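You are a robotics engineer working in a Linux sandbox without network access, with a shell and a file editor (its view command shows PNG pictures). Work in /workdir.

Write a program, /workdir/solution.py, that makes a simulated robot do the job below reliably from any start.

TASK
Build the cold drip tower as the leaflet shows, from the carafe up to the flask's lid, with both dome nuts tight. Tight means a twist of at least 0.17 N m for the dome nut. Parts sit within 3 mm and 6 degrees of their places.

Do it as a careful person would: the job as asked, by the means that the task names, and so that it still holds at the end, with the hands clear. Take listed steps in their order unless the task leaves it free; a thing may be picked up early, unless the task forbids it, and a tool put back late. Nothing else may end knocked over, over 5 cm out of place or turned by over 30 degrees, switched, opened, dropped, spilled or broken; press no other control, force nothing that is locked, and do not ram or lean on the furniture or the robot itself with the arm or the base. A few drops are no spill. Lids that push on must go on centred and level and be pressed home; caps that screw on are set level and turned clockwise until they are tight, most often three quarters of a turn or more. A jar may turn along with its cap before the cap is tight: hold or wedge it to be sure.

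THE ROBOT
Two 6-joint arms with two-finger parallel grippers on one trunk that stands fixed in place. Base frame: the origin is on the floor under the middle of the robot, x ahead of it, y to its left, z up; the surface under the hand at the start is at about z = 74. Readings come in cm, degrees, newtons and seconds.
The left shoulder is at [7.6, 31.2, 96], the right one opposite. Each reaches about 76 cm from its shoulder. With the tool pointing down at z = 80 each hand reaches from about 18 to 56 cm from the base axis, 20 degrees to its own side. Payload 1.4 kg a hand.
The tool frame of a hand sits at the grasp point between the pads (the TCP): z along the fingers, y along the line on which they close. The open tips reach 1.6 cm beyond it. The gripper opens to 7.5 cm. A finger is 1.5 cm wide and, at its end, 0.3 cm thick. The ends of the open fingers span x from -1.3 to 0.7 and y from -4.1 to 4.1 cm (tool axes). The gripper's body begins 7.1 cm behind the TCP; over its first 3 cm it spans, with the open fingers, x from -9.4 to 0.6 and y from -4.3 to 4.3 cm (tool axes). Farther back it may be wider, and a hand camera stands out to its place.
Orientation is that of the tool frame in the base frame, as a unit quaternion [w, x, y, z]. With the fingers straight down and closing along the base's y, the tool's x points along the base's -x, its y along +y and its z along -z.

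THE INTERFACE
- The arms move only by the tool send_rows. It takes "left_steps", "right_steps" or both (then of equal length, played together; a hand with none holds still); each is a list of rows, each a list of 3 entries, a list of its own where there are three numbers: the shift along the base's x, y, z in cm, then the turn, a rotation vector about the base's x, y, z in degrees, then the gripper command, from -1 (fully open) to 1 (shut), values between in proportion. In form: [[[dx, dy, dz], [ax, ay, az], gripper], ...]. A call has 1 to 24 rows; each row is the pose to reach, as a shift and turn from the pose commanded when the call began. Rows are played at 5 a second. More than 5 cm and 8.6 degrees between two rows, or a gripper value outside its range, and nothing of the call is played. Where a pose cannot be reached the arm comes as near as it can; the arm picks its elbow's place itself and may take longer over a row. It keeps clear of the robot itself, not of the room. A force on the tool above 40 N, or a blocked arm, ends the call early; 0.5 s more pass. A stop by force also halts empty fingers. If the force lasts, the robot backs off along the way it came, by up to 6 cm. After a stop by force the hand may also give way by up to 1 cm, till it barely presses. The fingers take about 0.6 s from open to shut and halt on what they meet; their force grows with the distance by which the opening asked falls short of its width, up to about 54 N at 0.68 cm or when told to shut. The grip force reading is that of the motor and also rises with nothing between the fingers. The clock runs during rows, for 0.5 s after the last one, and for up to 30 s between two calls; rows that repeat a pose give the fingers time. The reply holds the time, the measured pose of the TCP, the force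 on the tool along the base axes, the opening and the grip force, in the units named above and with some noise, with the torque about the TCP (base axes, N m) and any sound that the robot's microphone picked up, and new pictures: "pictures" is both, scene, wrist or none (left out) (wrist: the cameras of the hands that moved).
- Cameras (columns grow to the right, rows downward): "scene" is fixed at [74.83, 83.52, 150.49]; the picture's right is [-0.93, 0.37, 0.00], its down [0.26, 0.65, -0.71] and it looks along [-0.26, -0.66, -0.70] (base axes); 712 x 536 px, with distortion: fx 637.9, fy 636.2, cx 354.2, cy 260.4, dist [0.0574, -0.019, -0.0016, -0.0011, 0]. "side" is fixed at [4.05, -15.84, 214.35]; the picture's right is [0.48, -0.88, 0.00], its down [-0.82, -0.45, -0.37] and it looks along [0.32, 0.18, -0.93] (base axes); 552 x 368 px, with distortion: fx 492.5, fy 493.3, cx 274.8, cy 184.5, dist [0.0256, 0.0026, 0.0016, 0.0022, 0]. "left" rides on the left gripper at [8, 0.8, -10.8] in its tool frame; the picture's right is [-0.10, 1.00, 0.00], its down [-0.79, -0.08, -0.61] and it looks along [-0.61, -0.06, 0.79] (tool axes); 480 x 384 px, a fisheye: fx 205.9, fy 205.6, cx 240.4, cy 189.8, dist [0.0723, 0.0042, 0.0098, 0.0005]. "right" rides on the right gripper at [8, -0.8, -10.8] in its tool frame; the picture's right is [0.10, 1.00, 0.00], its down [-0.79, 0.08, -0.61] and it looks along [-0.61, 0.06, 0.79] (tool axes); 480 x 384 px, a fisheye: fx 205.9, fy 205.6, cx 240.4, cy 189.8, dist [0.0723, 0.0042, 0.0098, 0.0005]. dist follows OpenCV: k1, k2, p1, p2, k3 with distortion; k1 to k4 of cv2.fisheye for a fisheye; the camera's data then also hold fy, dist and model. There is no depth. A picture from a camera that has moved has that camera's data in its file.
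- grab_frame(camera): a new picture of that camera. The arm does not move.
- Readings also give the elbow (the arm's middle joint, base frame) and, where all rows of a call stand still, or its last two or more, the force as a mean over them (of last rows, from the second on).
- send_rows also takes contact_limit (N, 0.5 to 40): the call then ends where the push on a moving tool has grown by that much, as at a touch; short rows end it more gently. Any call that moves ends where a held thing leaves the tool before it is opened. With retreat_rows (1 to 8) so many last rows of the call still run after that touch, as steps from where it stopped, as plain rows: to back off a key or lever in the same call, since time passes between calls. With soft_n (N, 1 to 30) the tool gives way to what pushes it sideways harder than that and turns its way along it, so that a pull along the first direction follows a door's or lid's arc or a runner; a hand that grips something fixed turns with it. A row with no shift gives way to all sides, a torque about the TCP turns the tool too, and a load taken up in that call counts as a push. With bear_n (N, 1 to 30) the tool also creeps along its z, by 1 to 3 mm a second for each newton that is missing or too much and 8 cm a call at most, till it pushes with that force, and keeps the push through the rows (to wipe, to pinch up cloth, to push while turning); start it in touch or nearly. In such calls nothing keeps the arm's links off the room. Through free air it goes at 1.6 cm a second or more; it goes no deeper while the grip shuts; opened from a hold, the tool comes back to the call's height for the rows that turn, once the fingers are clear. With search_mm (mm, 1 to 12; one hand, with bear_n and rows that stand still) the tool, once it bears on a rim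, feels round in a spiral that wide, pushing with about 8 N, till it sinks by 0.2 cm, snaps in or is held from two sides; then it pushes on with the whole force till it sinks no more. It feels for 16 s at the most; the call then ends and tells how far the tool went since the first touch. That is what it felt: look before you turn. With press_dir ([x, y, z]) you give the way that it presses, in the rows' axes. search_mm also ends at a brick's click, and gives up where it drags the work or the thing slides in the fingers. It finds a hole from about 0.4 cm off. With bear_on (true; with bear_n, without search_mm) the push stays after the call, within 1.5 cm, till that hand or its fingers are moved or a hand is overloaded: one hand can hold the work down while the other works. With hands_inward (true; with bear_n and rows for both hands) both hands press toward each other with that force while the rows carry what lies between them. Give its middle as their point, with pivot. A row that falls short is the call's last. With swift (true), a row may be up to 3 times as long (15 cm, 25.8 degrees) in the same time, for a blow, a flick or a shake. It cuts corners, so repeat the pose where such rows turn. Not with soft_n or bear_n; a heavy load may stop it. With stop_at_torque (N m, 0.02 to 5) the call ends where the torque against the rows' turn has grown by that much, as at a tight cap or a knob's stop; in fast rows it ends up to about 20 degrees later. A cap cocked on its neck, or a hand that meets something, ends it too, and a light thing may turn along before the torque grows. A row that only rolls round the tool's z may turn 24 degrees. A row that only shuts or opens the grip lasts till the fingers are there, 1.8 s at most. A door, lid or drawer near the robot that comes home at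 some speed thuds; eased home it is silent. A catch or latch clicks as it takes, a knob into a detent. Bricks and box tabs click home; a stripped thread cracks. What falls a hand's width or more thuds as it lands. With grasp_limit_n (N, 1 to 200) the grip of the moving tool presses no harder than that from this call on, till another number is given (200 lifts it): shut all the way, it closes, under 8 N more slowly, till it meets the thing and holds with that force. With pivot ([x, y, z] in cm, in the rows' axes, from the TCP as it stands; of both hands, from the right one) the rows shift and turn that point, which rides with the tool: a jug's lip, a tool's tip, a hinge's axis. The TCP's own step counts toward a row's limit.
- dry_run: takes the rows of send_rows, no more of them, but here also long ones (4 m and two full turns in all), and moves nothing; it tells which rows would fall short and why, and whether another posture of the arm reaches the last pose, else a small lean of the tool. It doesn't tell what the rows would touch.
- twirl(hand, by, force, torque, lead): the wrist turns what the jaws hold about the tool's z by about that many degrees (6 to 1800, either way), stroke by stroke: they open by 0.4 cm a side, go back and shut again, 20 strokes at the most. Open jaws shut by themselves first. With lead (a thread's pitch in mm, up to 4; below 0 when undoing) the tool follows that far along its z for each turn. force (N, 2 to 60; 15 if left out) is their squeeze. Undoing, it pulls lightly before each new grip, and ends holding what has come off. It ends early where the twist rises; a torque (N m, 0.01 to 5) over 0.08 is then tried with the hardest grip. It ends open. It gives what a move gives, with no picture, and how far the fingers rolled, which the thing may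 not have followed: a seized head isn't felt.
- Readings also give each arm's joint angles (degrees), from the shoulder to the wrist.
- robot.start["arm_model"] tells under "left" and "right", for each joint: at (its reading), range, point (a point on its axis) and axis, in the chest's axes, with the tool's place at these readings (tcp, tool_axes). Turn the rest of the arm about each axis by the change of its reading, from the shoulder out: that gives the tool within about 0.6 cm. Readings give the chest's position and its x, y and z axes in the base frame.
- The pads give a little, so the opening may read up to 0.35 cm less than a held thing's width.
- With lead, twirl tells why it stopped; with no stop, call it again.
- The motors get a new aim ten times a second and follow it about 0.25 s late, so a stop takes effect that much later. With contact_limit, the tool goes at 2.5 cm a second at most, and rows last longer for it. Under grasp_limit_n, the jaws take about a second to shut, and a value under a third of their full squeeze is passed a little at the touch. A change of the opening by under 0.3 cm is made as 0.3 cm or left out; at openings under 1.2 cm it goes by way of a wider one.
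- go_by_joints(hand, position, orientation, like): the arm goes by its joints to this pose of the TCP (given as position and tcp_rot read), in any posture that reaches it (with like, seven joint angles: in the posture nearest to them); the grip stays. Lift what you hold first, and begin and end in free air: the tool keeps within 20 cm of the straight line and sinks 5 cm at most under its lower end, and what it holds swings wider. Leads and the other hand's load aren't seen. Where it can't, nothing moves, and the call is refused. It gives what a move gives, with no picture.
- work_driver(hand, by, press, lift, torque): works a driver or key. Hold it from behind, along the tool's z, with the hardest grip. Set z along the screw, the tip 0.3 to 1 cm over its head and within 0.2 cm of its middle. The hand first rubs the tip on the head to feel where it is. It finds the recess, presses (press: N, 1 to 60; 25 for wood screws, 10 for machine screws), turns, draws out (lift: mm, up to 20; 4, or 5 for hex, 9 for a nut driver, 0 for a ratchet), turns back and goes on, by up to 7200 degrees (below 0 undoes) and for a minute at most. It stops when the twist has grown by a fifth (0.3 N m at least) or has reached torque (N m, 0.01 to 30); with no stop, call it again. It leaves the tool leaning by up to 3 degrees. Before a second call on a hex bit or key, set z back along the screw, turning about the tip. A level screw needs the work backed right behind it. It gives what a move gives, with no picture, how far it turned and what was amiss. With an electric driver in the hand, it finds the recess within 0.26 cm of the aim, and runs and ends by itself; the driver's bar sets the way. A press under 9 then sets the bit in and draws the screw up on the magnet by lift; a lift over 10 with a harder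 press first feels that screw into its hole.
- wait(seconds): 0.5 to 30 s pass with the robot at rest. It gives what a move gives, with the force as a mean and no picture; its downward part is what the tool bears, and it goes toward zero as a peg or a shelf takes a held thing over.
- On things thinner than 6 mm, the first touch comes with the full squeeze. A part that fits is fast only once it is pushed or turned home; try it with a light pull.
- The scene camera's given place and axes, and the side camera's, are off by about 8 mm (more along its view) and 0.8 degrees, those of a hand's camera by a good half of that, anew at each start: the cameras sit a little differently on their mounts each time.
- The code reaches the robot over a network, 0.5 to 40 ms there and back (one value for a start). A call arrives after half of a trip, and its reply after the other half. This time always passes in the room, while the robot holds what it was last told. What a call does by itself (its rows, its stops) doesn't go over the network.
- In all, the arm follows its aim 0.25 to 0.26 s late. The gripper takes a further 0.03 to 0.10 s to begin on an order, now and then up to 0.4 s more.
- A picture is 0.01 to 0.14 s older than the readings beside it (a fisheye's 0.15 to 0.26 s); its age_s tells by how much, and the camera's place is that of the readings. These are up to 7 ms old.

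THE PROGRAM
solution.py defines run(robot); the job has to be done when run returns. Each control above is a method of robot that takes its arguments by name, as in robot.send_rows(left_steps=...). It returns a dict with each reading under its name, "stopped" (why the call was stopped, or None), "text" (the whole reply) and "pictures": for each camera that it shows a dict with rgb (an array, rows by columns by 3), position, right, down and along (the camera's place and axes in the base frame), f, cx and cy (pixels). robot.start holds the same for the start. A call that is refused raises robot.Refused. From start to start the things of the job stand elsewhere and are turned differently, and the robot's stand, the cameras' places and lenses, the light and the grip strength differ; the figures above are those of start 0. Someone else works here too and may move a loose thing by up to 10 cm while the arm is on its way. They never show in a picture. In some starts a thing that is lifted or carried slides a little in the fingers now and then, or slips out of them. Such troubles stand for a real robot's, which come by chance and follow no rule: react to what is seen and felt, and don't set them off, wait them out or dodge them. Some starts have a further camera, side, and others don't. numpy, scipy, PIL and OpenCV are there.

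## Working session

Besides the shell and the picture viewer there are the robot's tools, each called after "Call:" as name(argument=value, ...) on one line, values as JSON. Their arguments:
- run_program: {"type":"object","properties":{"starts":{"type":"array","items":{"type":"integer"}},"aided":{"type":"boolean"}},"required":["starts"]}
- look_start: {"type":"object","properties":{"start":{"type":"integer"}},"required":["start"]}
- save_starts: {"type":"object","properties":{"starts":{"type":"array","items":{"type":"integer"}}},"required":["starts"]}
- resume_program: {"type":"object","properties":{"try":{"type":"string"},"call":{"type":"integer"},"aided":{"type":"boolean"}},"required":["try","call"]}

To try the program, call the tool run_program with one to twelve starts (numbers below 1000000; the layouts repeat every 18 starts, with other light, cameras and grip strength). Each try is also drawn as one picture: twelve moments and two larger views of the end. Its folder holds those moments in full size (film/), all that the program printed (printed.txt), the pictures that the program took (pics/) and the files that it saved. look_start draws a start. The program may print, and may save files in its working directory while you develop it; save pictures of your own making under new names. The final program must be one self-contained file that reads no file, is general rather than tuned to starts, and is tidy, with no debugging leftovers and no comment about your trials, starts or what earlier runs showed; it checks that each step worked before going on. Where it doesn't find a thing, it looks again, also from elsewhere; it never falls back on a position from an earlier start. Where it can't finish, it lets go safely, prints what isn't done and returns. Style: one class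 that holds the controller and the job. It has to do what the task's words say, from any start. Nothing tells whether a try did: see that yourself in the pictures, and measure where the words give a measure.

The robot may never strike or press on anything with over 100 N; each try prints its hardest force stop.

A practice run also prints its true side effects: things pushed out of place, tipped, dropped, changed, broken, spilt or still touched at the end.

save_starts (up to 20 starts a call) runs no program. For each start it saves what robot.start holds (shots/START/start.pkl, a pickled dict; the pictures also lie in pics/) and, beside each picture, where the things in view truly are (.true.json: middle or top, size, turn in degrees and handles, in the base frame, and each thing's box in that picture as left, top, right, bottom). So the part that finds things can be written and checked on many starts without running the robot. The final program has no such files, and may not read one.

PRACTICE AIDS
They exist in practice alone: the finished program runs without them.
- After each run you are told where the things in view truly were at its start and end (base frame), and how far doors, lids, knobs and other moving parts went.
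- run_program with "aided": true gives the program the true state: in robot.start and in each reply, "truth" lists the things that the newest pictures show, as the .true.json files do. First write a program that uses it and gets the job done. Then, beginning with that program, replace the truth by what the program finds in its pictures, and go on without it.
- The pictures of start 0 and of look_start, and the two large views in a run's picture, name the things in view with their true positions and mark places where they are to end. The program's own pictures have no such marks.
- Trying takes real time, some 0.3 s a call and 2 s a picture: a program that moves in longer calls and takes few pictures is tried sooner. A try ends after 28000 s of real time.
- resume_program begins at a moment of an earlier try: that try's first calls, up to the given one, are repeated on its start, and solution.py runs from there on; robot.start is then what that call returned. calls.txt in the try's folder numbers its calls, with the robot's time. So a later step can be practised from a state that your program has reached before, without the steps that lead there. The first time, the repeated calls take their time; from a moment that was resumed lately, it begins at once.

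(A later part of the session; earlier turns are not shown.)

```bash
cd /workdir/dev; cat geo.py arm.py shapes.py
```

```text
import itertools
from functools import lru_cache
from types import SimpleNamespace as Record

import cv2
import numpy as np
from scipy.spatial import ConvexHull
from scipy.spatial.distance import cdist
from scipy.spatial.transform import Rotation

# ---------------------------------------------------------------- poses (cm, degrees)

UP = np.array([0.0, 0.0, 1.0])


def unit(v):
    v = np.asarray(v, float)
    return v / (np.sqrt((v * v).sum(-1, keepdims=True)) + 1e-12)


def norm(v):
    return float(np.linalg.norm(v))


def wrap(angle, period=360.0):
    return (angle + period / 2) % period - period / 2


def turn(rotvec):
    return cv2.Rodrigues(np.radians(np.asarray(rotvec, float)))[0]


def turn_of(matrix):
    return np.degrees(Rotation.from_matrix(matrix).as_rotvec())


def yaw(angle):
    return turn([0, 0, angle])


def heading(v):
    return float(np.degrees(np.arctan2(v[1], v[0])))


def toward(angle):
    return np.array([np.cos(np.radians(angle)), np.sin(np.radians(angle)), 0.0])


def pose(rotation=None, position=(0, 0, 0)):
    T = np.eye(4)
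    if rotation is not None:
        T[:3, :3] = rotation
    T[:3, 3] = position
    return T


def inverse(T):
    return np.linalg.inv(T)


def apply(T, points):
    return np.asarray(points, float) @ T[:3, :3].T + T[:3, 3]


def shifted(T, shift):
    return pose(T[:3, :3], T[:3, 3] + shift)


def raised(T, height):
    return shifted(T, height * UP)


def twisted(T, twist):
    """T shifted by twist[:3] and turned about its own origin by twist[3:]."""
    return pose(turn(twist[3:]) @ T[:3, :3], T[:3, 3] + twist[:3])


def twist_between(A, B):
    return np.concatenate([B[:3, 3] - A[:3, 3], turn_of(B[:3, :3] @ A[:3, :3].T)])


def lever(offset):
    """The matrix that carries a twist over to a point at this offset."""
    M = np.eye(6)
    M[:3, 3:] = np.radians(np.cross(np.eye(3), offset)).T
    return M


def about(point, rotvec):
    """The motion that turns round a point."""
    R = turn(rotvec)
    return pose(R, np.asarray(point) - R @ point)


def swing(a, b):
    """The shortest rotation vector that takes direction a to direction b."""
    axis = np.cross(a, b)
    return unit(axis) * np.degrees(np.arctan2(norm(axis), np.dot(a, b)))


def lean_of(T):
    return norm(swing(T[:3, 2], UP))


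def tool_axes(azimuth, tilt, roll=0.0):
    """Fingers that point down, leaned forward by tilt along the azimuth."""
    return yaw(azimuth) @ turn([0, -tilt, 0]) @ np.diag([-1.0, 1.0, -1.0]) @ yaw(roll)


def azimuth_of(T):
    return wrap(heading(T[:3, 1]) - 90)


def steps_between(A, B, stride, swivel):
    """Even steps from A, which is left out, to B."""
    twist = twist_between(A, B)
    count = max(1, int(np.ceil(max(norm(twist[:3]) / stride, norm(twist[3:]) / swivel))))
    return [twisted(A, twist * k / count) for k in range(1, count + 1)]


def steps_through(poses, stride, swivel):
    return [T for A, B in zip(poses, poses[1:]) for T in steps_between(A, B, stride, swivel)]
from geo import *

# ---------------------------------------------------------------- the arms

SIDES = ('left', 'right')
OTHER = {'left': 'right', 'right': 'left'}
OUTWARD = {'left': 1, 'right': -1}
SHOULDERS = {'left': np.array([6.0, 30.0, 96.0]), 'right': np.array([6.0, -30.0, 96.0])}
SHOULDER_OFFSET, UPPER_ARM, FOREARM, ELBOW_BEND, WRIST_LINK = 2.0, 26.4, 25.23, 13.76, 7.41
WRIST_TO_TCP = np.array([4.4, 0.0, 16.65])
JOINT_STIFFNESS = np.array([1.4, 1.4, 1.4, 0.17, 0.17, 0.17])  # N m per degree
JOINT_LIMITS = np.array([[-140, 140], [-88, 118], [ELBOW_BEND + 8, 175], [-88, 88], [-88, 88], [-118, 118]])


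def nearer_side(point):
    return min(SIDES, key=lambda side: norm(point - SHOULDERS[side]))


def posture(side, T):
    """The joint angles, axes and places that put the tool at T, or None out of reach.

    The margin is in degrees to the nearest joint limit; a centimetre of spare reach counts as three."""
    wrist = T[:3, 3] - T[:3, :3] @ WRIST_TO_TCP
    offset = wrist - SHOULDERS[side]
    sweep = heading(offset)
    ahead, across = toward(sweep), toward(sweep + 90)
    z = T[:3, 2]
    pitch = np.arctan2(z @ ahead, z[2]) % (2 * np.pi)
    link = np.sin(pitch) * ahead + np.cos(pitch) * UP
    hinge = np.cos(pitch) * ahead - np.sin(pitch) * UP
    span = offset - SHOULDER_OFFSET * ahead - WRIST_LINK * link
    cosine = (span @ span - UPPER_ARM ** 2 - FOREARM ** 2) / (2 * UPPER_ARM * FOREARM)
    if abs(cosine) > 1:
        return None
    bend = np.arccos(cosine)
    lift = np.arctan2(span @ ahead, span[2]) - np.arctan2(FOREARM * np.sin(bend), UPPER_ARM + FOREARM * cosine)
    shoulder = SHOULDERS[side] + SHOULDER_OFFSET * ahead
    elbow = shoulder + UPPER_ARM * (np.sin(lift) * ahead + np.cos(lift) * UP)
    lift, bend, pitch = np.degrees([lift, bend + np.radians(ELBOW_BEND), pitch])
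    angles = np.array([sweep, lift, bend, pitch - lift - bend, np.degrees(np.arcsin(z @ across)),
                       heading([hinge @ T[:3, 0], -hinge @ T[:3, 1]])])
    return Record(angles=angles, axes=np.array([UP, across, across, across, -hinge, z]),
                  places=np.array([SHOULDERS[side], shoulder, elbow, shoulder + span, wrist, wrist]),
                  margin=min((angles - JOINT_LIMITS[:, 0]).min(), (JOINT_LIMITS[:, 1] - angles).min(),
                             3 * (UPPER_ARM + FOREARM - norm(span))))


def joint_rates(side, T):
    """The tool's twist per degree of each joint."""
    joints = posture(side, T)
    if joints is None:
        return joint_rates(side, shifted(T, 0.02 * (SHOULDERS[side] - T[:3, 3])))
    return np.hstack([np.radians(np.cross(joints.axes, T[:3, 3] - joints.places)), joints.axes]).T


@lru_cache(maxsize=None)
def usual_rates(side):
    return joint_rates(side, pose(tool_axes(0, 30), SHOULDERS[side] * [0, 0.6, 0] + [42, 0, 88]))


def error_rates(side, T):
    """How an arm's errors twist the true tool away from a reading T: six joint offsets, a constant and a wandering twist."""
    rates = joint_rates(side, T)
    rates[:3] -= usual_rates(side)[:3]
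    return np.hstack([rates, np.eye(6), np.eye(6)])


def give(side, T, force, torque=(0, 0, 0)):
    """The twist by which the command has to lead the soft arm for the tool to exert this force and torque."""
    rates = joint_rates(side, T)
    return rates @ (rates.T @ np.r_[np.degrees(force) / 100, torque] / JOINT_STIFFNESS)


def leaning_on(side, T, force):
    """The command at which the soft arm, held up at T, exerts this force."""
    bend = joint_rates(side, T)[:3].T @ np.degrees(force) / 100 / JOINT_STIFFNESS
    for _ in range(4):
        T = twisted(T, joint_rates(side, T) @ bend / 4)
    return T


def link_balls(joints):
    """Centres and radii of balls that cover the arm from its upper link to the wrist."""
    _, shoulder, elbow, knuckle, wrist, _ = joints.places
    centres = [(shoulder + elbow) / 2, elbow, *np.linspace(elbow, knuckle, 5)[1:], wrist,
               wrist + 2.5 * joints.axes[4], wrist - 2.5 * joints.axes[4]]
    return np.array(centres), np.array([5.0, 6.0, 4.5, 4.0, 4.0, 4.5, 4.2, 4.0, 4.0])
from geo import *

# ---------------------------------------------------------------- shapes

# Each material's chroma (log red/green, log blue/green, against the table's), its spread, and its range of log brightness.
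COLOURS = dict(
    walnut=(0.17, -0.05, 0.07, 0.09, 3.2, 4.6), brass=(0.14, -0.58, 0.16, 0.21, 3.2, 5.2), steel=(-0.05, 0.1, 0.07, 0.1, 3.5, 5.5),
    white=(-0.12, 0.19, 0.052, 0.07, 3.8, 5.6), red=(0.6, 0.0, 0.17, 0.11, 3.2, 4.8), beech=(0.06, -0.09, 0.05, 0.07, 4.0, 5.2),
    blue=(-0.28, 0.47, 0.14, 0.21, 3.1, 4.5), maroon=(0.4, 0.05, 0.22, 0.11, 3.1, 4.5), brown=(0.1, -0.06, 0.12, 0.14, 2.9, 4.3),
    bright=(-0.09, 0.17, 0.09, 0.12, 3.5, 5.6),
    glass=(-0.12, 0.1, 0.2, 0.2, 3.6, 5.4), tray=(-0.25, 0.2, 0.06, 0.07, 3.7, 4.9), black=(0, 0, 0.2, 0.25, 0, 3.8))
TABLE = 74.0
TRAY_FLOOR, TRAY_RIM, RIB_TOP = 0.4, 0.85, 1.55
RIB_PAIRS, RIB_SPAN = (1.6, 10.2), 4.8
OPEN = 7.5
ROD_SPAN, ROD_TOP, SLEEVE_TOP, BASE_TOP = 7.8, 27.6, 13.5, 2.15
RODS = ((-ROD_SPAN, 0), (ROD_SPAN, 0))


def cone(r0, z0, r1, z1, colour, at=(0, 0), kind='cone', spacing=1.0):
    return Record(kind=kind, r0=r0, z0=z0, r1=r1, z1=z1, at=np.array(at, float), colour=colour, spacing=spacing, flat=False,
                  opaque=kind != 'bore' and colour != 'glass', middle=np.array([*at, (z0 + z1) / 2]))


def bore(r, z, colour, at=(0, 0)):
    return cone(r, z, r, z, colour, at, kind='bore')


def band(r, z0, z1, colour):
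    return cone(r, z0, r, z1, colour, kind='band')


def lathe(colour, *profile):
    """Stacked cones from (radius, height) points."""
    solids = [cone(*a, *b, colour) for a, b in zip(profile, profile[1:]) if b[1] > a[1]]
    for solid, above in zip(solids, solids[1:] + [None]):
        solid.flat = colour != 'glass' and solid.r1 > 1.5 and (above is None or above.r0 < solid.r1)
    return solids


def hull(corners, colour=None, lines=(), opaque=True, spacing=1.0):
    corners = np.array(list(corners), float)
    planes = ConvexHull(corners).equations
    planes = planes[np.unique(planes.round(4), axis=0, return_index=True)[1]]
    return Record(kind='hull', corners=corners, planes=planes, colour=colour, lines=lines, opaque=opaque, spacing=spacing,
                  middle=corners.mean(0))


def box(xs, ys, zs, opaque=True):
    return hull(itertools.product(xs, ys, zs), opaque=opaque)


def slab(hx, hy, corner, z0, z1, colour, opaque=True, spacing=1.5, shadowed=False):
    """A plate with rounded corners; the lower edges of a shadowed one are of no use in a picture."""
    arcs = np.radians(np.arange(4)[:, None] * 90 + (np.linspace(0, 90, 4) if corner else np.zeros(1)))
    signs = np.array([[1, 1], [-1, 1], [-1, -1], [1, -1]])[:, None]
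    outline = (signs * [hx - corner, hy - corner] + corner * np.stack([np.cos(arcs), np.sin(arcs)], -1)).reshape(-1, 2)
    low, high = (np.c_[outline, np.full(len(outline), z)] for z in (z0, z1))
    lines = [(high[i - 1], high[i], True) for i in range(len(outline))] + [(a, b, False) for a, b in zip(low, high)]
    lines += [(low[i - 1], low[i], False) for i in range(len(outline)) if not shadowed]
    return hull(np.vstack([low, high]), colour, lines, opaque, spacing)


def solid_balls(solid):
    """Balls (x, y, z, radius) that stand for a solid when clearances are measured."""
    if solid.kind == 'hull':
        low, high = solid.corners.min(0), solid.corners.max(0)
        axes = [np.linspace(a, b, 2 + int((b - a) / (1.2 * solid.spacing))) for a, b in zip(low, high)]
        points = np.array(list(itertools.product(*axes)))
        depth = (points @ solid.planes[:, :3].T + solid.planes[:, 3]).max(1)
        points = np.vstack([solid.corners, points[np.abs(depth) < 0.5]])
        return np.c_[points, np.full(len(points), 0.05)]
    balls = []
    for t in np.linspace(0, 1, 2 + int((solid.z1 - solid.z0) / 0.9)):
        r, z = solid.r0 + t * (solid.r1 - solid.r0), solid.z0 + t * (solid.z1 - solid.z0)
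        if r < 0.85:
            balls.append([*solid.at, z, r])
        else:
            balls += [[*(solid.at + r * toward(a)[:2]), z, 0.05] for a in np.linspace(0, 360, int(6 * r) + 2)[1:]]
    return np.array(balls)


def shape(solids):
    for solid in solids:
        solid.skin = solid_balls(solid)[:, :3] if solid.kind == 'hull' else np.array([
            [*(solid.at + r * toward(a)[:2]), z] for r, z in ((solid.r0, solid.z0), (solid.r1, solid.z1)) for a in range(0, 360, 20)])
    balls = np.vstack([solid_balls(solid) for solid in solids])
    low, high = (balls[:, :3] - balls[:, 3:] * [1, 1, 0]).min(0), (balls[:, :3] + balls[:, 3:] * [1, 1, 0]).max(0)
    is_round = all(s.kind != 'hull' for s in solids)
    outer = slab(high[0], high[1], high[0] - 0.01 if is_round else 0, low[2], high[2], None)
    return Record(solids=solids, balls=balls, middle=(low + high) / 2, size=norm(high - low) / 2, radius=high[0],
                  height=high[2], round=is_round, outer=outer)


SHAPES = dict(
    base=shape([slab(11, 6.5, 0, 0.3, BASE_TOP, 'walnut', spacing=2, shadowed=True), bore(3.0, BASE_TOP, 'walnut')] + [
        solid for at in RODS for solid in (cone(0.77, BASE_TOP, 0.77, SLEEVE_TOP, 'brass', at, spacing=2),
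                                           cone(0.38, SLEEVE_TOP, 0.38, ROD_TOP - 0.25, 'steel', at, spacing=2),
                                           cone(0.38, ROD_TOP - 0.25, 0.2, ROD_TOP, 'steel', at, spacing=2))]),
    shelf=shape([slab(9.5, 2.89, 1.17, 0, 1.2, 'walnut'), bore(2.1, 1.2, 'walnut')] + [bore(0.5, 1.2, 'walnut', at) for at in RODS]),
    tray=shape([slab(13.5, 15.1, 1.3, 0, TRAY_RIM, 'tray', opaque=False, spacing=3, shadowed=True)]),
    carafe=shape(lathe('glass', (2.92, 0), (2.92, 5.7), (2.11, 7.55)) + [band(2.13, 7.55, 8.56, 'brown')]),
    beaker=shape(lathe('glass', (1.9, 0), (1.9, 1.2), (2.8, 1.2), (2.8, 6.18)) + [band(2.82, 6.18, 7.19, 'maroon')]),
    flask=shape(lathe('glass', (1.13, 0), (1.13, 1.85), (2.89, 2.75), (2.89, 8.51)) + [band(2.91, 8.51, 9.5, 'blue')]),
    collar=shape(lathe('bright', (1.55, 0), (1.55, 0.87), (2.5, 0.87), (2.5, 2.18)) + [bore(2.19, 2.18, 'bright')]),
    dish=shape(lathe('white', (2.3, 0), (2.3, 0.65), (2.9, 0.65), (2.9, 1.7)) + [bore(2.13, 1.7, 'white')]),
    filter=shape(lathe('white', (2.37, 0), (2.37, 0.57), (0.3, 0.57), (0.3, 3.2), (0.69, 3.2), (0.69, 4.52), (0.54, 4.68))),
    seal=shape(lathe('red', (1.76, 0), (1.76, 1.46), (2.21, 1.46), (2.21, 2.25)) + [bore(1.21, 2.25, 'red')]),
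    lid=shape(lathe('beech', (2.45, 0), (2.45, 0.65), (2.94, 0.65), (2.94, 1.34), (2.83, 1.5), (0.78, 1.5), (0.78, 2.88), (0.58, 3.08))),
    valve=shape(lathe('brass', (0.1, 0), (0.72, 1.45), (1.97, 1.45), (1.97, 2.17), (2.48, 2.17), (2.48, 4)) + [bore(1.84, 4, 'brass')]),
    nut=shape(lathe('brass', (1.2, 0), (1.2, 1.15), (1.04, 1.72), (0.85, 2.02), (0.33, 2.37))),
    spacer=shape(lathe('brass', (0.79, 0), (0.79, 10.5))))


@lru_cache(maxsize=None)
def hand_shape(side, gap):
    """The gripper and its camera in the tool's frame."""
    tip = [(x, y, 1.62) for x in (0.65, -0.4) for y in (0, 0.3)]
    neck = [(0.65, 0, -1.13), (0.65, 0.78, -1.13), (-2.95, 0, -1.13), (-2.95, 0.6, -1.13)]
    root = list(itertools.product((0.75, -6.2), (0, 2.65), (-4.7, -5.6)))
    horn = list(itertools.product((0.75, -9.4), (0, 2.65), (-4.7, -5.6))) + [(0.75, 0, -7.2), (-9.4, 0, -7.2)]
    solids = [hull((np.array(corners) + [0, gap / 2, 0]) * [1, sign, 1])
              for corners in (tip + neck, neck + root, horn) for sign in (-1, 1)]
    y = 0.8 if side == 'left' else -0.8
    solids += [box((-9.4, 0.8), (-3.2, 3.2), (-7.2, -5.3)), box((-9.4, 0.8), (-4.9, 4.9), (-8.8, -6.9)),
               box((-7.5, -1.3), (-3.1, 3.1), (-16, -8.8)), box((-1.3, 8), (-1.3, 1.3), (-11.5, -10.3), opaque=False),
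               box((6.5, 9.5), (y - 1.2, y + 1.2), (-12.3, -9.3), opaque=False)]
    hand = shape(solids)
    most = max(len(solid.planes) for solid in solids)
    hand.planes = np.array([np.resize(solid.planes, (most, 4)) for solid in solids])
    hand.corners = np.vstack([solid.corners for solid in solids])
    hand.owners = np.concatenate([np.full(len(solid.corners), i) for i, solid in enumerate(solids)])
    return hand


def finger_outline(gap):
    """Points on the fingers' outline as their own camera sees it, with tangents, outward directions and colours."""
    lines = (((0.63, 0.29, 1.52), (0.64, 0.75, -1.13), 12, 1), ((0.64, 0.75, -1.13), (0.65, 1.62, -3.2), 14, 1),
             ((-1.01, -0.01, 1.03), (-4.75, 0.2, -3.24), 20, -1))
    rows = []
    for sign, (a, b, count, outward) in itertools.product((-1, 1), lines):
        a, b = ((np.array(p) + [0, gap / 2, 0]) * [1, sign, 1] for p in (a, b))
        rows += [(a + (k + 0.5) / count * (b - a), unit(b - a), [0, sign * outward, 0], COLOURS['black'], 1) for k in range(count)]
    return [np.array(column, float) for column in zip(*rows)]


def body(name, T):
    return Record(name=name, T=np.array(T), shape=SHAPES[name], holder=None, grip=None, slot=None, doubted=False, share=0.0)


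def middle_of(thing):
    return apply(thing.T, thing.shape.middle)


def among(thing, things):
    return any(thing is other for other in things)


def upright_rests(name):
    """The poses in which a thing stands as it is laid out, relative to a point of the table."""
    height = dict(base=0.0, tray=0.0, shelf=1.3).get(name, TRAY_FLOOR)
    return [pose(yaw(angle), height * UP) for angle in ([0] if SHAPES[name].round else np.arange(0, 180, 7.5))]


def overlap(a, b):
    reach = sum(thing.shape.outer.corners[:, 1].max() for thing in (a, b))
    return 'tray' not in (a.name, b.name) and norm((middle_of(a) - middle_of(b))[:2]) < 0.8 * reach


def within(thing, vessel):
    """Whether this is the filter down in the beaker, where its faint edges are lost among those of the glass."""
    x, y, z = apply(inverse(vessel.T), thing.T[:3, 3])
    return (thing.name, vessel.name) == ('filter', 'beaker') and np.hypot(x, y) < 1 and z < vessel.shape.height - 0.3


def beyond(thing, points):
    """How far points lie outside a thing's ground plan."""
    return (np.abs(apply(inverse(thing.T), points)[..., :2]) - thing.shape.outer.corners[:, :2].max(0)).max(-1)


def table_cells(low, high, step):
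    xs, ys = (np.arange(a, b, step) for a, b in zip(low, high))
    return np.array(list(itertools.product(xs, ys, [TABLE])))
```

```bash
cd /workdir/dev; sed -n 1,520p job.py
```

```text
from geo import *
from arm import *
from shapes import *
from vision import *
from plan import *

# ---------------------------------------------------------------- the job

SAG = 0.2
SLIDE_LEAD = np.array([2, 2, 0, 0, 0, 9])
NUT_TORQUE = 0.17

# Each arm's errors: six joint offsets, a constant twist, and a twist that wanders as the arm moves.
ARM_ERRORS = {'left': slice(0, 18), 'right': slice(18, 36)}
WANDER = np.array([0.14, 0.14, 0.14, 0.45, 0.45, 0.45])
ARM_SPREAD = np.concatenate([[0.5, 0.4, 0.4, 2.2, 1.6, 2.8], [0.25, 0.35, 0.45, 0.7, 0.7, 0.7], WANDER])
CLEAR_SHARE, SURE_SHARE, FOUND_SHARE, ABSENT_SHARE = 0.8, 0.66, 0.55, 0.42
FIND_QUALITY, TRAY_QUALITY = 0.58, 0.48
SLIP = np.diag([0.4, 0.4, 0.4, 6, 6, 4]) ** 2

# The loose parts; those that look alike are told apart together.
KIT = (['shelf', 'shelf'], ['spacer', 'spacer'], ['valve'], ['flask', 'beaker', 'carafe'], ['dish', 'collar', 'filter'],
       ['seal'], ['lid'], ['nut', 'nut'])

# Where both hands look from at first: ahead, aside, turned outward, leaned.
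LOOKOUTS = ((33, 23, -12, 22), (26, 26, -5, 10), (36, 28, 10, 30), (38, 18, -20, 35))

# Where a hand waits: ahead, aside, up, turned outward, leaned.
RESTS = ((32, 28, 104, 10, 25), (29, 42, 104, 25, 25), (36, 36, 116, 10, 48))


def spread_of(across, height, lean, spin=0.0):
    return np.diag(np.array([across, across, height, lean, lean, spin]) ** 2)


def both_ways(R):
    return np.kron(np.eye(2), R)


class TowerBuilder:
    """Builds the cold drip tower. A Kalman filter over the arms' errors and the things' poses joins all that the hand
    cameras see; every move is planned round the things as the filter has them."""

    def __init__(self, robot):
        self.robot = robot
        self.reply = robot.start
        self.random = np.random.default_rng(1)
        self.command = {side: self.reading(side) for side in SIDES}
        self.fingers = {side: -1.0 for side in SIDES}
        self.errors = np.zeros(36)
        self.P = np.diag(np.tile(ARM_SPREAD, 2) ** 2)
        self.mount = {}
        self.cast = {side: np.zeros(2) for side in SIDES}
        self.things, self.trays, self.tower, self.vacated = [], [], [], []
        self.room, self.ridges = ROBOT, ridges_of([])
        self.lift = 1.0

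    # ------------------------------------------------------------ what is where

    def reading(self, side):
        w, x, y, z = self.reply[side + '_tcp_rot']
        return pose(Rotation.from_quat([x, y, z, w]).as_matrix(), self.reply[side + '_position'])

    def gap(self, side):
        return float(np.clip(self.reply[side + '_finger_gap'], 0, OPEN))

    def arm_rate(self, side, T):
        """How the filter's errors twist the true tool away from a reading T."""
        H = np.zeros((6, len(self.P)))
        H[:, ARM_ERRORS[side]] = error_rates(side, T)
        return H

    def tool(self, side):
        T = self.reading(side)
        return twisted(T, self.arm_rate(side, T)[:, :36] @ self.errors)

    def aim(self, side, goal):
        """The reading at which the tool is truly at the goal."""
        T = goal
        for _ in range(2):
            T = twisted(goal, -self.arm_rate(side, T)[:, :36] @ self.errors)
        return T

    def tool_rate(self, side, point):
        T = self.reading(side)
        return lever(point - T[:3, 3]) @ self.arm_rate(side, T)

    def thing_rate(self, thing):
        H = np.zeros((6, len(self.P)))
        H[:, thing.slot] = np.eye(6)
        if thing.holder:
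            H = both_ways(self.tool(thing.holder)[:3, :3]) @ H + self.tool_rate(thing.holder, thing.T[:3, 3])
        return H

    def held(self, side):
        return next((thing for thing in self.things if thing.holder == side), None)

    def follow_hands(self):
        for thing in self.things:
            if thing.holder:
                thing.T = self.tool(thing.holder) @ thing.grip

    def admit(self, thing, spread):
        size = len(self.P)
        thing.slot = slice(size, size + 6)
        self.P = np.pad(self.P, (0, 6))
        self.P[thing.slot, thing.slot] = spread
        (self.trays if thing.name == 'tray' else self.things).append(thing)

    def loosen(self, thing, spread):
        """Allows for a thing having moved by itself."""
        R = both_ways(self.tool(thing.holder)[:3, :3].T if thing.holder else np.eye(3))
        self.P[thing.slot, thing.slot] += R @ spread @ R.T

    def loosen_tower(self, across, spin):
        H = np.zeros((len(self.P), 6))
        for thing in self.tower:
            H[thing.slot] = lever(thing.T[:3, 3] - self.tower[0].T[:3, 3])
        self.P += H @ spread_of(across, 0, 0, spin) @ H.T

    def hand_over(self, thing, side):
        """From now on the thing rides with this hand, or with none."""
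        H = self.thing_rate(thing)
        if side:
            H = both_ways(self.tool(side)[:3, :3].T) @ (H - self.tool_rate(side, thing.T[:3, 3]))
        F = np.eye(len(self.P))
        F[thing.slot] = H
        self.P = F @ self.P @ F.T
        thing.holder, thing.grip = side, inverse(self.tool(side)) @ thing.T if side else None

    def correct(self, H, information, evidence):
        PH = self.P @ H.T
        gain = PH @ np.linalg.inv(np.eye(len(H)) + information @ H @ PH)
        change = gain @ evidence
        self.P -= gain @ information @ PH.T
        self.P = (self.P + self.P.T) / 2
        self.errors += change[:36]
        for thing in self.things + self.trays:
            if thing.holder:
                thing.grip = twisted(thing.grip, change[thing.slot])
            else:
                thing.T = twisted(thing.T, change[thing.slot])
        self.follow_hands()

    def constrain(self, H, miss, spread):
        """Takes in that the twists H should make up for this miss, give or take the spread."""
        information = np.diag(np.asarray(spread, float) ** -2)
        self.correct(H, information, information @ miss)

    def wander(self, side, before):
        twist = twist_between(before, self.reading(side))
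        if norm(twist[:3]) + norm(twist[3:]) / 3 < 0.03:
            return
        keep = np.exp(-norm(twist[:3]) / 20 - norm(twist[3:]) / 60) * np.repeat([0.9, 0.97], 3)
        index = np.arange(ARM_ERRORS[side].stop - 6, ARM_ERRORS[side].stop)
        self.errors[index] *= keep
        self.P[index] *= keep[:, None]
        self.P[:, index] *= keep
        self.P[index, index] += WANDER ** 2 * (1 - keep ** 2)

    # ------------------------------------------------------------ looking

    def view(self, side):
        picture = self.robot.grab_frame(camera=side)['pictures'][side]
        self.mount.setdefault(side, inverse(self.reading(side)) @ camera_pose(picture))
        view = make_view(picture, self.tool(side) @ self.mount[side], self.cast[side])
        view.side = side
        return view

    def hand(self, side):
        return Record(T=self.tool(side), shape=hand_shape(side, round(self.gap(side), 1)))

    def blockers(self, thing):
        return [other for other in self.things if other is not thing] + [self.hand(side) for side in SIDES]

    def squash(self, thing):
        """The rubber seal gets narrower between the fingers."""
        if thing.name != 'seal' or not thing.holder:
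            return np.eye(4)
        across = thing.grip[1, :3]
        return pose(np.eye(3) - max(1 - (self.gap(thing.holder) + 0.1) / HANDLING['seal'].width, 0) * np.outer(across, across))

    def slipped(self, view, thing, window):
        """The best fit of a held thing that may have slid down in the fingers and tipped about the line on which they close."""
        tool = self.tool(thing.holder)
        poses = [raised(about(apply(tool, FINGERTIP), angle * tool[:3, 1]) @ thing.T, -drop)
                 for angle, drop in itertools.product((0, 12, -12, 24, -24, -36), (0, 0.5, 1.0))]
        poses += [thing.T @ pose(yaw(angle)) for angle in (-24, -16, -8, 8, 16, 24) if thing.how.inside]
        fits = [fit_thing(view, body(thing.name, T), window, self.blockers(thing), self.squash(thing)) for T in poses]
        return max(filter(None, fits), key=lambda fit: fit.share * fit.count / (fit.count + 5), default=None)

    def sight(self, view, thing, window=None, absent=ABSENT_SHARE, seen_at=None):
        """Fits a thing to a picture and takes in the result. True if it is there, False if not, None if out of sight."""
        if any(within(thing, other) for other in self.things):
            return None
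        H = self.thing_rate(thing) - self.tool_rate(view.side, thing.T[:3, 3])
        expected = H @ self.P @ H.T
        leeway = spread_of(0.12, 0.1, 5 / thing.shape.size, 0 if thing.shape.round else 5 / thing.shape.size)
        start = thing if seen_at is None else body(thing.name, seen_at)
        result = fit_thing(view, start, expected + leeway if window is None else window, self.blockers(thing), self.squash(thing))
        if thing.holder == view.side and result and result.share < CLEAR_SHARE:
            other = self.slipped(view, thing, expected + SLIP / 3)
            if other and other.share > max(result.share + 0.12, SURE_SHARE) and other.count > 0.6 * result.count:
                thing.T, thing.grip = other.T, inverse(self.tool(view.side)) @ other.T
                self.loosen(thing, SLIP)
                H = self.thing_rate(thing) - self.tool_rate(view.side, thing.T[:3, 3])
                expected = H @ self.P @ H.T
                result = fit_thing(view, thing, leeway, self.blockers(thing), self.squash(thing))
        thing.share = result.share if result else 0.0
        if thing.share < FOUND_SHARE:
            return False if result and result.count > 30 and result.share < absent else None
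        if thing.holder and result.share < SURE_SHARE and pose_distance(thing.T, result.T) > 0.8:
            return None
        ray = middle_of(thing) - view.eye[:3, 3]
        noise = spread_of(0.001 * norm(ray), 0.001 * norm(ray), 1.5 / thing.shape.size, 1.5 / thing.shape.size)
        noise[:3, :3] += np.outer(ray, ray) * 0.004 ** 2
        soften = np.linalg.inv(np.eye(6) + result.information @ noise)
        information = soften @ result.information
        evidence = soften @ result.evidence + information @ twist_between(thing.T, start.T)
        gains = [evidence @ S @ np.linalg.solve(np.eye(6) + information @ S, evidence) for S in (expected, expected + 9 * leeway)]
        if window is None and gains[1] - gains[0] > 20:
            if result.share < SURE_SHARE:
                return None
            self.loosen(thing, 4 * leeway)
        self.correct(H, information, evidence)
        view.eye = self.tool(view.side) @ self.mount[view.side]
        return True

    def look(self, side, *things, without=None):
        """Takes a picture, finds the camera's place from the things round it, and notes whether these things are seen."""
        view = self.view(side)

        def prominence(thing):
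            ray = middle_of(thing) - view.eye[:3, 3]
            return min(thing.shape.size, 7) / max(norm(ray), 12) * (unit(ray) @ view.eye[:3, 2] > 0.45)

        landmarks = [t for t in self.things if not t.holder and not among(t, (*things, without)) and prominence(t) > 0.09]
        for thing in sorted(landmarks, key=prominence, reverse=True)[:4]:
            seen = self.sight(view, thing)
            thing.doubted = thing.doubted if seen is None else not seen
        view.seen = [self.sight(view, thing) for thing in things]
        return view

    def missing(self, names):
        """Those of these names, each as often as it is listed, for which no thing is known."""
        known = [thing.name for thing in self.things]
        return [name for k, name in enumerate(names) if names[:k + 1].count(name) > known.count(name)]

    def standing(self, thing, rest):
        """Sets a thing down on what lies under it, and gives how well that fixes its pose."""
        inside = min([beyond(tray, thing.T[:3, 3]) for tray in self.trays] + [9.0])
        if thing.name == 'shelf':
            return spread_of(3, 0.8, 9, 10)
        level = pose(turn(swing(thing.T[:3, :3] @ rest[2, :3], UP)) @ thing.T[:3, :3], [*thing.T[:2, 3], TABLE + rest[2, 3]])
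        if thing.shape.size > 15:
            thing.T = level
            return spread_of(3, 0.03, 0.1, 10)
        thing.T = level if inside < 0 else raised(level, -TRAY_FLOOR)
        return spread_of(3, 0.3, 4, 10) if abs(inside) < thing.shape.radius or rest[2, 2] < 0.9 else spread_of(3, 0.05, 0.4)

    def camera_doubt(self, view, point):
        """How far from standing on the table a thing at this point may seem, for all that is known of the camera's pose."""
        ray, M = point - view.eye[:3, 3], np.diag([0.0, 0, 0, 1, 1, 0])
        M[:3, 2] = ray / min(ray[2], -0.3 * norm(ray))
        H = M @ self.tool_rate(view.side, point)
        return H @ self.P @ H.T

    def find(self, view, names, centre, reach, rests_of=upright_rests):
        """Searches a picture, round a point of the table, for things of these names, and admits those that it shows."""
        blockers, options = self.blockers(None), {}
        mask = covered(view, blockers)
        for name in set(names):
            size, rests = SHAPES[name].size, rests_of(name)
            step = 0.55 if size < 8 else 1.0 if name != 'tray' else 1.5
            near = spread_of(0.8, 0.6, 8, 4) if name == 'shelf' else spread_of(0.6 * step, 0.2, 1.5, 4 * (len(rests) > 1))
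            options[name] = [Record(quality=FIND_QUALITY if name != 'tray' else TRAY_QUALITY, thing=None)]
            cells = table_cells(centre[:2] - reach, centre[:2] + reach, step)
            free = [depth_in(solid.planes, cells + UP) > 0 for solid in self.room]
            free += [beyond(thing, cells) > 0 for thing in self.things if not thing.holder and thing.shape.round and size < 8]
            for _, T, rest in scan(view, name, rests, cells[np.all(free, 0)], step, mask):
                window = near + self.camera_doubt(view, T[:3, 3])
                result = fit_thing(view, body(name, T), window, blockers)
                if result is not None and result.share > ABSENT_SHARE:
                    result = fit_thing(view, body(name, result.T), window / 2, blockers)
                if result is not None and result.count > 12 + size:
                    quality = result.share * (0.4 + 0.6 * result.tint) * result.count / (result.count + 2)
                    thing = body(name, result.T)
                    if not any(overlap(thing, other) for other in self.things):
                        options[name].append(Record(quality=quality, thing=thing, rest=rest, window=near / 4))
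        choices = [choice for choice in itertools.product(*(options[name] for name in names))
                   if not any(a.thing and b.thing and overlap(a.thing, b.thing) for a, b in itertools.combinations(choice, 2))]
        eye = view.eye
        for option in max(choices, key=lambda choice: sum(option.quality for option in choice)):
            if option.thing:
                thing = option.thing
                thing.T = seen_at = view.eye @ inverse(eye) @ thing.T
                self.admit(thing, self.standing(thing, option.rest))
                if not self.sight(view, thing, option.window, seen_at=seen_at):
                    self.forget(thing)
                thing.doubted = option.quality < SURE_SHARE and thing.shape.size < 15

    def take_stock(self, view, centre, reach):
        """Forgets the loose parts that a picture shows to have left their places, and searches it for all that are missing.

        Where one of several that look alike is missing, the others in view are told apart anew."""
        shown = []
        for thing in [thing for thing in self.things if not thing.holder and not among(thing, self.tower)]:
            seen = self.sight(view, thing, absent=FOUND_SHARE) if norm(thing.T[:2, 3] - centre[:2]) < reach else None
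            shown += [thing] * bool(seen)
            if seen is False:
                self.forget(thing)
        for group in filter(self.missing, KIT):
            for thing in shown:
                if thing.name in group and len(set(group)) > 1 and np.abs(thing.T[:2, 3] - centre[:2]).max() < reach - 3:
                    self.forget(thing)
            self.find(view, self.missing(group), centre, reach)

    def forget(self, thing):
        self.things, self.trays = ([other for other in kept if other is not thing] for kept in (self.things, self.trays))

    # ------------------------------------------------------------ moving

    def take(self, reply):
        before = {side: self.reading(side) for side in SIDES}
        self.reply = {**self.reply, **reply}
        for side in SIDES:
            self.wander(side, before[side])
        self.follow_hands()

    def lag(self, side):
        return twist_between(self.reading(side), self.command[side])

    def play(self, paths, **options):
        """Sends each hand along its commanded poses. Tells why it was cut short, if it was."""
        count = max(map(len, paths.values()))
        for first in range(0, count, 24):
            rows, lags = {}, {side: self.lag(side) for side in paths}
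            for side, path in paths.items():
                chunk = (path + path[-1:] * count)[first:min(first + 24, count)]
                twists = [twist_between(self.command[side], T).tolist() for T in chunk]
                rows[side + '_steps'] = [[twist[:3], twist[3:], self.fingers[side]] for twist in twists]
                self.command[side] = chunk[-1]
            reply = self.robot.send_rows(**rows, **options)
            self.take(reply)
            cut = reply['stopped'] or next((key for key in reply if 'out of reach' in key), None)
            if cut:
                for side in paths:
                    self.command[side] = twisted(self.reading(side), lags[side] * (not reply['stopped']))
                return cut
        return None

    def drive(self, paths, **options):
        cut = self.play(paths, **options)
        if cut:
            raise RuntimeError(cut)

    def glide(self, side, goals, strides):
        """Moves through true poses of the tool in straight legs, and comes to rest."""
        rows = eased_steps([self.command[side]] + [self.aim(side, T) for T in goals], strides)
        self.drive({side: rows + rows[-1:]})

    def approach(self, side, goal, lead=None, stride=0.8):
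        """Goes to a true pose nearby. The command keeps its present lead over the soft joints, or takes this one."""
        target = twisted(self.aim(side, goal), self.lag(side) if lead is None else lead)
        self.drive({side: steps_between(self.command[side], target, stride, 3) + [target]})

    def settle(self, side, goal, across, height):
        for _ in range(3):
            miss = twist_between(self.tool(side), goal)
            if norm(miss[:2]) > across or abs(miss[2]) > height or norm(miss[3:]) > 1.5:
                self.approach(side, goal)

    def wiggle(self, side, goal, lead, push, radius):
        """Bears down at a pose with this force and circles round it."""
        centre = twisted(self.aim(side, goal), lead + give(side, goal, -push * UP))
        swell = radius * np.array([0, 0.6, 1, 1, 1, 1, 1, 1, 0.8, 0.6, 0.3, 0, 0])
        self.drive({side: steps_between(self.command[side], centre, 0.5, 3)
                    + [shifted(centre, r * toward(70 * k)) for k, r in enumerate(swell)]})

    def set_fingers(self, side, gap, **options):
        self.fingers[side] = float(np.clip(1 - 2 * gap / OPEN, -1, 1))
        self.play({side: [self.command[side]]}, **options)

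    def scene(self, *balls):
        errors = {side: self.errors[ARM_ERRORS[side]] for side in SIDES}
        return Record(balls=np.vstack([self.ridges, *balls]), room=self.room, errors=errors)

    def obstacles(self, side, *ignored):
        """All that this hand must keep off; without a side, the arms are left out."""
        balls = balls_of([t for t in self.things if not among(t, ignored) and not (side and t.holder == side)])
        return self.scene(balls, *[arm_balls(other, self.tool(other), self.gap(other)) for other in SIDES if side and other != side])

    def go(self, side, goal, gap, needed, stop_outside=False):
        """Takes the hand, and what it holds, to a pose by a route with this much room, if there is one; an empty hand takes
        this gap on the way. Into and out of narrow places it goes straight and slowly; it may stop before the last of them."""
        scene, load = self.obstacles(side), self.held(side)
        gaps = {self.gap(side), self.gap(side) if gap is None else gap}

        def room_at(T, widths=gaps):
            found = [clearances(side, T, width, scene, load) for width in widths]
            return min(room.min() for room, _ in found), found[0][1]

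        start = self.tool(side)
        first, last = way_out(start, lambda T: room_at(T, [self.gap(side)]), needed), way_out(goal, room_at, needed)
        route = find_route(first, last, room_at, needed, self.random)
        if route is None:
            return False
        legs = [(T, 2.2 if needed < ROUTE_GAP else 3.6 if load else 4.8) for T in route]
        legs += [(goal, 2.2)] * (pose_distance(last, goal) > 0 and not stop_outside)
        if pose_distance(start, first) > 0 and gap is not None:
            self.glide(side, [first], 2.2)
        elif pose_distance(start, first) > 0:
            legs.insert(0, (first, 2.2))
        if gap is not None:
            self.fingers[side] = 1 - 2 * gap / OPEN
        self.glide(side, *zip(*legs))
        return True

    def travel(self, side, goal, gap=None, stop_outside=False):
        """Goes to a pose with right of way: where no roomy route leads there, the other hand withdraws."""
        if not self.go(side, goal, gap, ROUTE_GAP, stop_outside):
            self.rest(OTHER[side], self.scene(arm_balls(side, goal, OPEN), self.obstacles(OTHER[side]).balls))
            if not any(self.go(side, goal, gap, needed, stop_outside) for needed in (ROUTE_GAP, TIGHT_GAP)):
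                raise RuntimeError(f'the {side} hand finds no free way')

    def rest(self, side, scene):
        """Takes a hand back to its own side, well away from what is in the scene."""
        places = [pose(tool_axes(azimuth * OUTWARD[side], tilt), [x, y * OUTWARD[side], z]) for x, y, z, azimuth, tilt in RESTS]
        places.sort(key=lambda T: -min(clearances(side, T, self.gap(side), scene)[0].min(), 2 * ROUTE_GAP))
        if not any(self.go(side, T, None, needed) for T, needed in itertools.product(places[:2], (ROUTE_GAP, TIGHT_GAP))):
            raise RuntimeError(f'the {side} hand finds no way back')

    def clear_of(self, side, T, scene):
        gaps, margin = clearances(side, T, self.gap(side), scene)
        return gaps.min() > ROUTE_GAP and margin > 2 * MARGIN_NEEDED

    def make_way(self, side, poses):
        """Takes the other hand out of the way of these poses."""
        scene = self.scene(*[arm_balls(side, T, OPEN) for T in poses])
        if clearances(OTHER[side], self.tool(OTHER[side]), self.gap(OTHER[side]), scene)[0].min() < ROUTE_GAP:
            self.rest(OTHER[side], scene)

    def viewpoint(self, side, spot, swerve, dip, distance, aside=0):
        """The pose from which a camera sees a spot past its fingers, looking so far round from the arm's line and down."""
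        bearing = heading(spot - SHOULDERS[side]) + swerve
        axes = tool_axes(bearing + aside, 73 - 0.93 * dip)
        eye = spot - distance * unit(toward(bearing) - np.tan(np.radians(dip)) * UP)
        return pose(axes, eye - axes @ self.mount[side][:3, 3])

    def survey_from(self, side, spot, swerve, height=18, without=None):
        """Looks down on a part of the table from above all that may stand there unseen, and past the robot's own stand."""
        side = OTHER[side] if self.held(side) else side
        scene = self.obstacles(None)
        ways = itertools.product((0, 15, -15, 30, -30), (56, 48, 63, 40, 70), (37, 43, 50, 57))
        for T in (self.viewpoint(side, spot, swerve + more, dip, distance) for more, dip, distance in ways):
            if T[2, 3] > TABLE + height and (T @ self.mount[side])[0, 3] > STAND_FRONT - 2.5 and self.clear_of(side, T, scene):
                self.make_way(side, [T])
                self.travel(side, T, OPEN)
                return self.look(side, without=without)
        return None

    def search(self, spot, view=None):
        """Looks for the missing parts: round this spot first, then all over the table, and from more than one side."""
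        if view:
            self.take_stock(view, spot, 16)
        spots = [spot] + [thing.T[:3, 3] for thing in self.trays + self.tower[:1]]
        for swerve, spot in itertools.product((0, 35, -35), spots):
            if not self.missing(sum(KIT, [])):
                return
            view = self.survey_from(nearer_side(spot), np.append(spot[:2], TABLE), swerve)
            if view:
                self.take_stock(view, spot, 28)
        if self.missing(sum(KIT, [])):
            raise RuntimeError('cannot find: ' + ', '.join(self.missing(sum(KIT, []))))

    def watch(self, side, poses, spot, radius):
        """Posts the other hand where its camera sees a spot from the side, while this one works at these poses."""
        watcher, worker = OTHER[side], Record(T=poses[0], shape=hand_shape(side, round(self.gap(side), 1)))
        fixed = [thing for thing in self.things if not thing.holder]
        scene = self.scene(balls_of(fixed), *[arm_balls(side, T, OPEN) for T in poses + [self.tool(side)]])
        first = unit(spot - apply(poses[0], self.mount[side][:3, 3]))

        def merit(T):
            eye = apply(T, self.mount[watcher][:3, 3])
            ray = unit(spot - eye)
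            return norm(np.cross(ray, first)) * 22 / max(norm(spot - eye), 22) * (0.7 + 0.3 * min(-ray[2] / 0.3, 1))

        def openness(T):
            camera = T @ self.mount[watcher]
            across = unit(np.cross(spot - camera[:3, 3], UP))
            points = np.array([spot + radius * a * across + b * UP for a in (-1.1, 1.1) for b in (-0.5, 0.5, 1.5)])
            own = Record(T=T, shape=hand_shape(watcher, round(self.gap(watcher), 1)))
            framed = unit(points - camera[:3, 3]) @ camera[:3, 2] > 0.72
            return 0.2 + 0.8 * np.mean(framed & ~hidden(camera[:3, 3], points, fixed + [worker, own]))

        here = self.tool(watcher)
        posts = [(1.3 * merit(here) * openness(here), here) if self.clear_of(watcher, here, scene) else (0, None)]
        candidates = [self.viewpoint(watcher, spot, *how)
                      for how in itertools.product(range(-75, 76, 15), (8, 20, 32), (21, 25, 30, 36), (-25, 0, 25))]
        for value, T in sorted(((merit(T), T) for T in candidates), key=lambda pair: -pair[0]):
            if value > max(worth for worth, _ in posts) and self.clear_of(watcher, T, scene):
                posts.append((value * openness(T), T))
        for _, T in sorted(posts, key=lambda pair: -pair[0])[:3]:
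            if T is here or T is not None and self.go(watcher, T, None, ROUTE_GAP):
                return
        self.make_way(side, poses)

    # ------------------------------------------------------------ picking up

    def pick(self, plan):
        side, thing, how, grasp = plan.side, plan.thing, plan.how, plan.grasp
        self.make_way(side, [thing.T @ grasp, raised(thing.T @ grasp, 8)])
        self.travel(side, standoff(thing, thing.T @ grasp), how.opened)
        self.loosen(thing, spread_of(0.15, 0, 0, 0 if thing.shape.round else 1))
        thing.doubted = True
        if not self.look(side, thing).seen[0]:
            raise RuntimeError(f'the {thing.name} is not where it was')
        self.settle(side, standoff(thing, thing.T @ grasp), 0.3, 1.0)
        self.approach(side, 0.8 * thing.T @ grasp + 0.2 * standoff(thing, thing.T @ grasp), stride=1.2)
        if self.look(side, thing).seen[0] is False:
```

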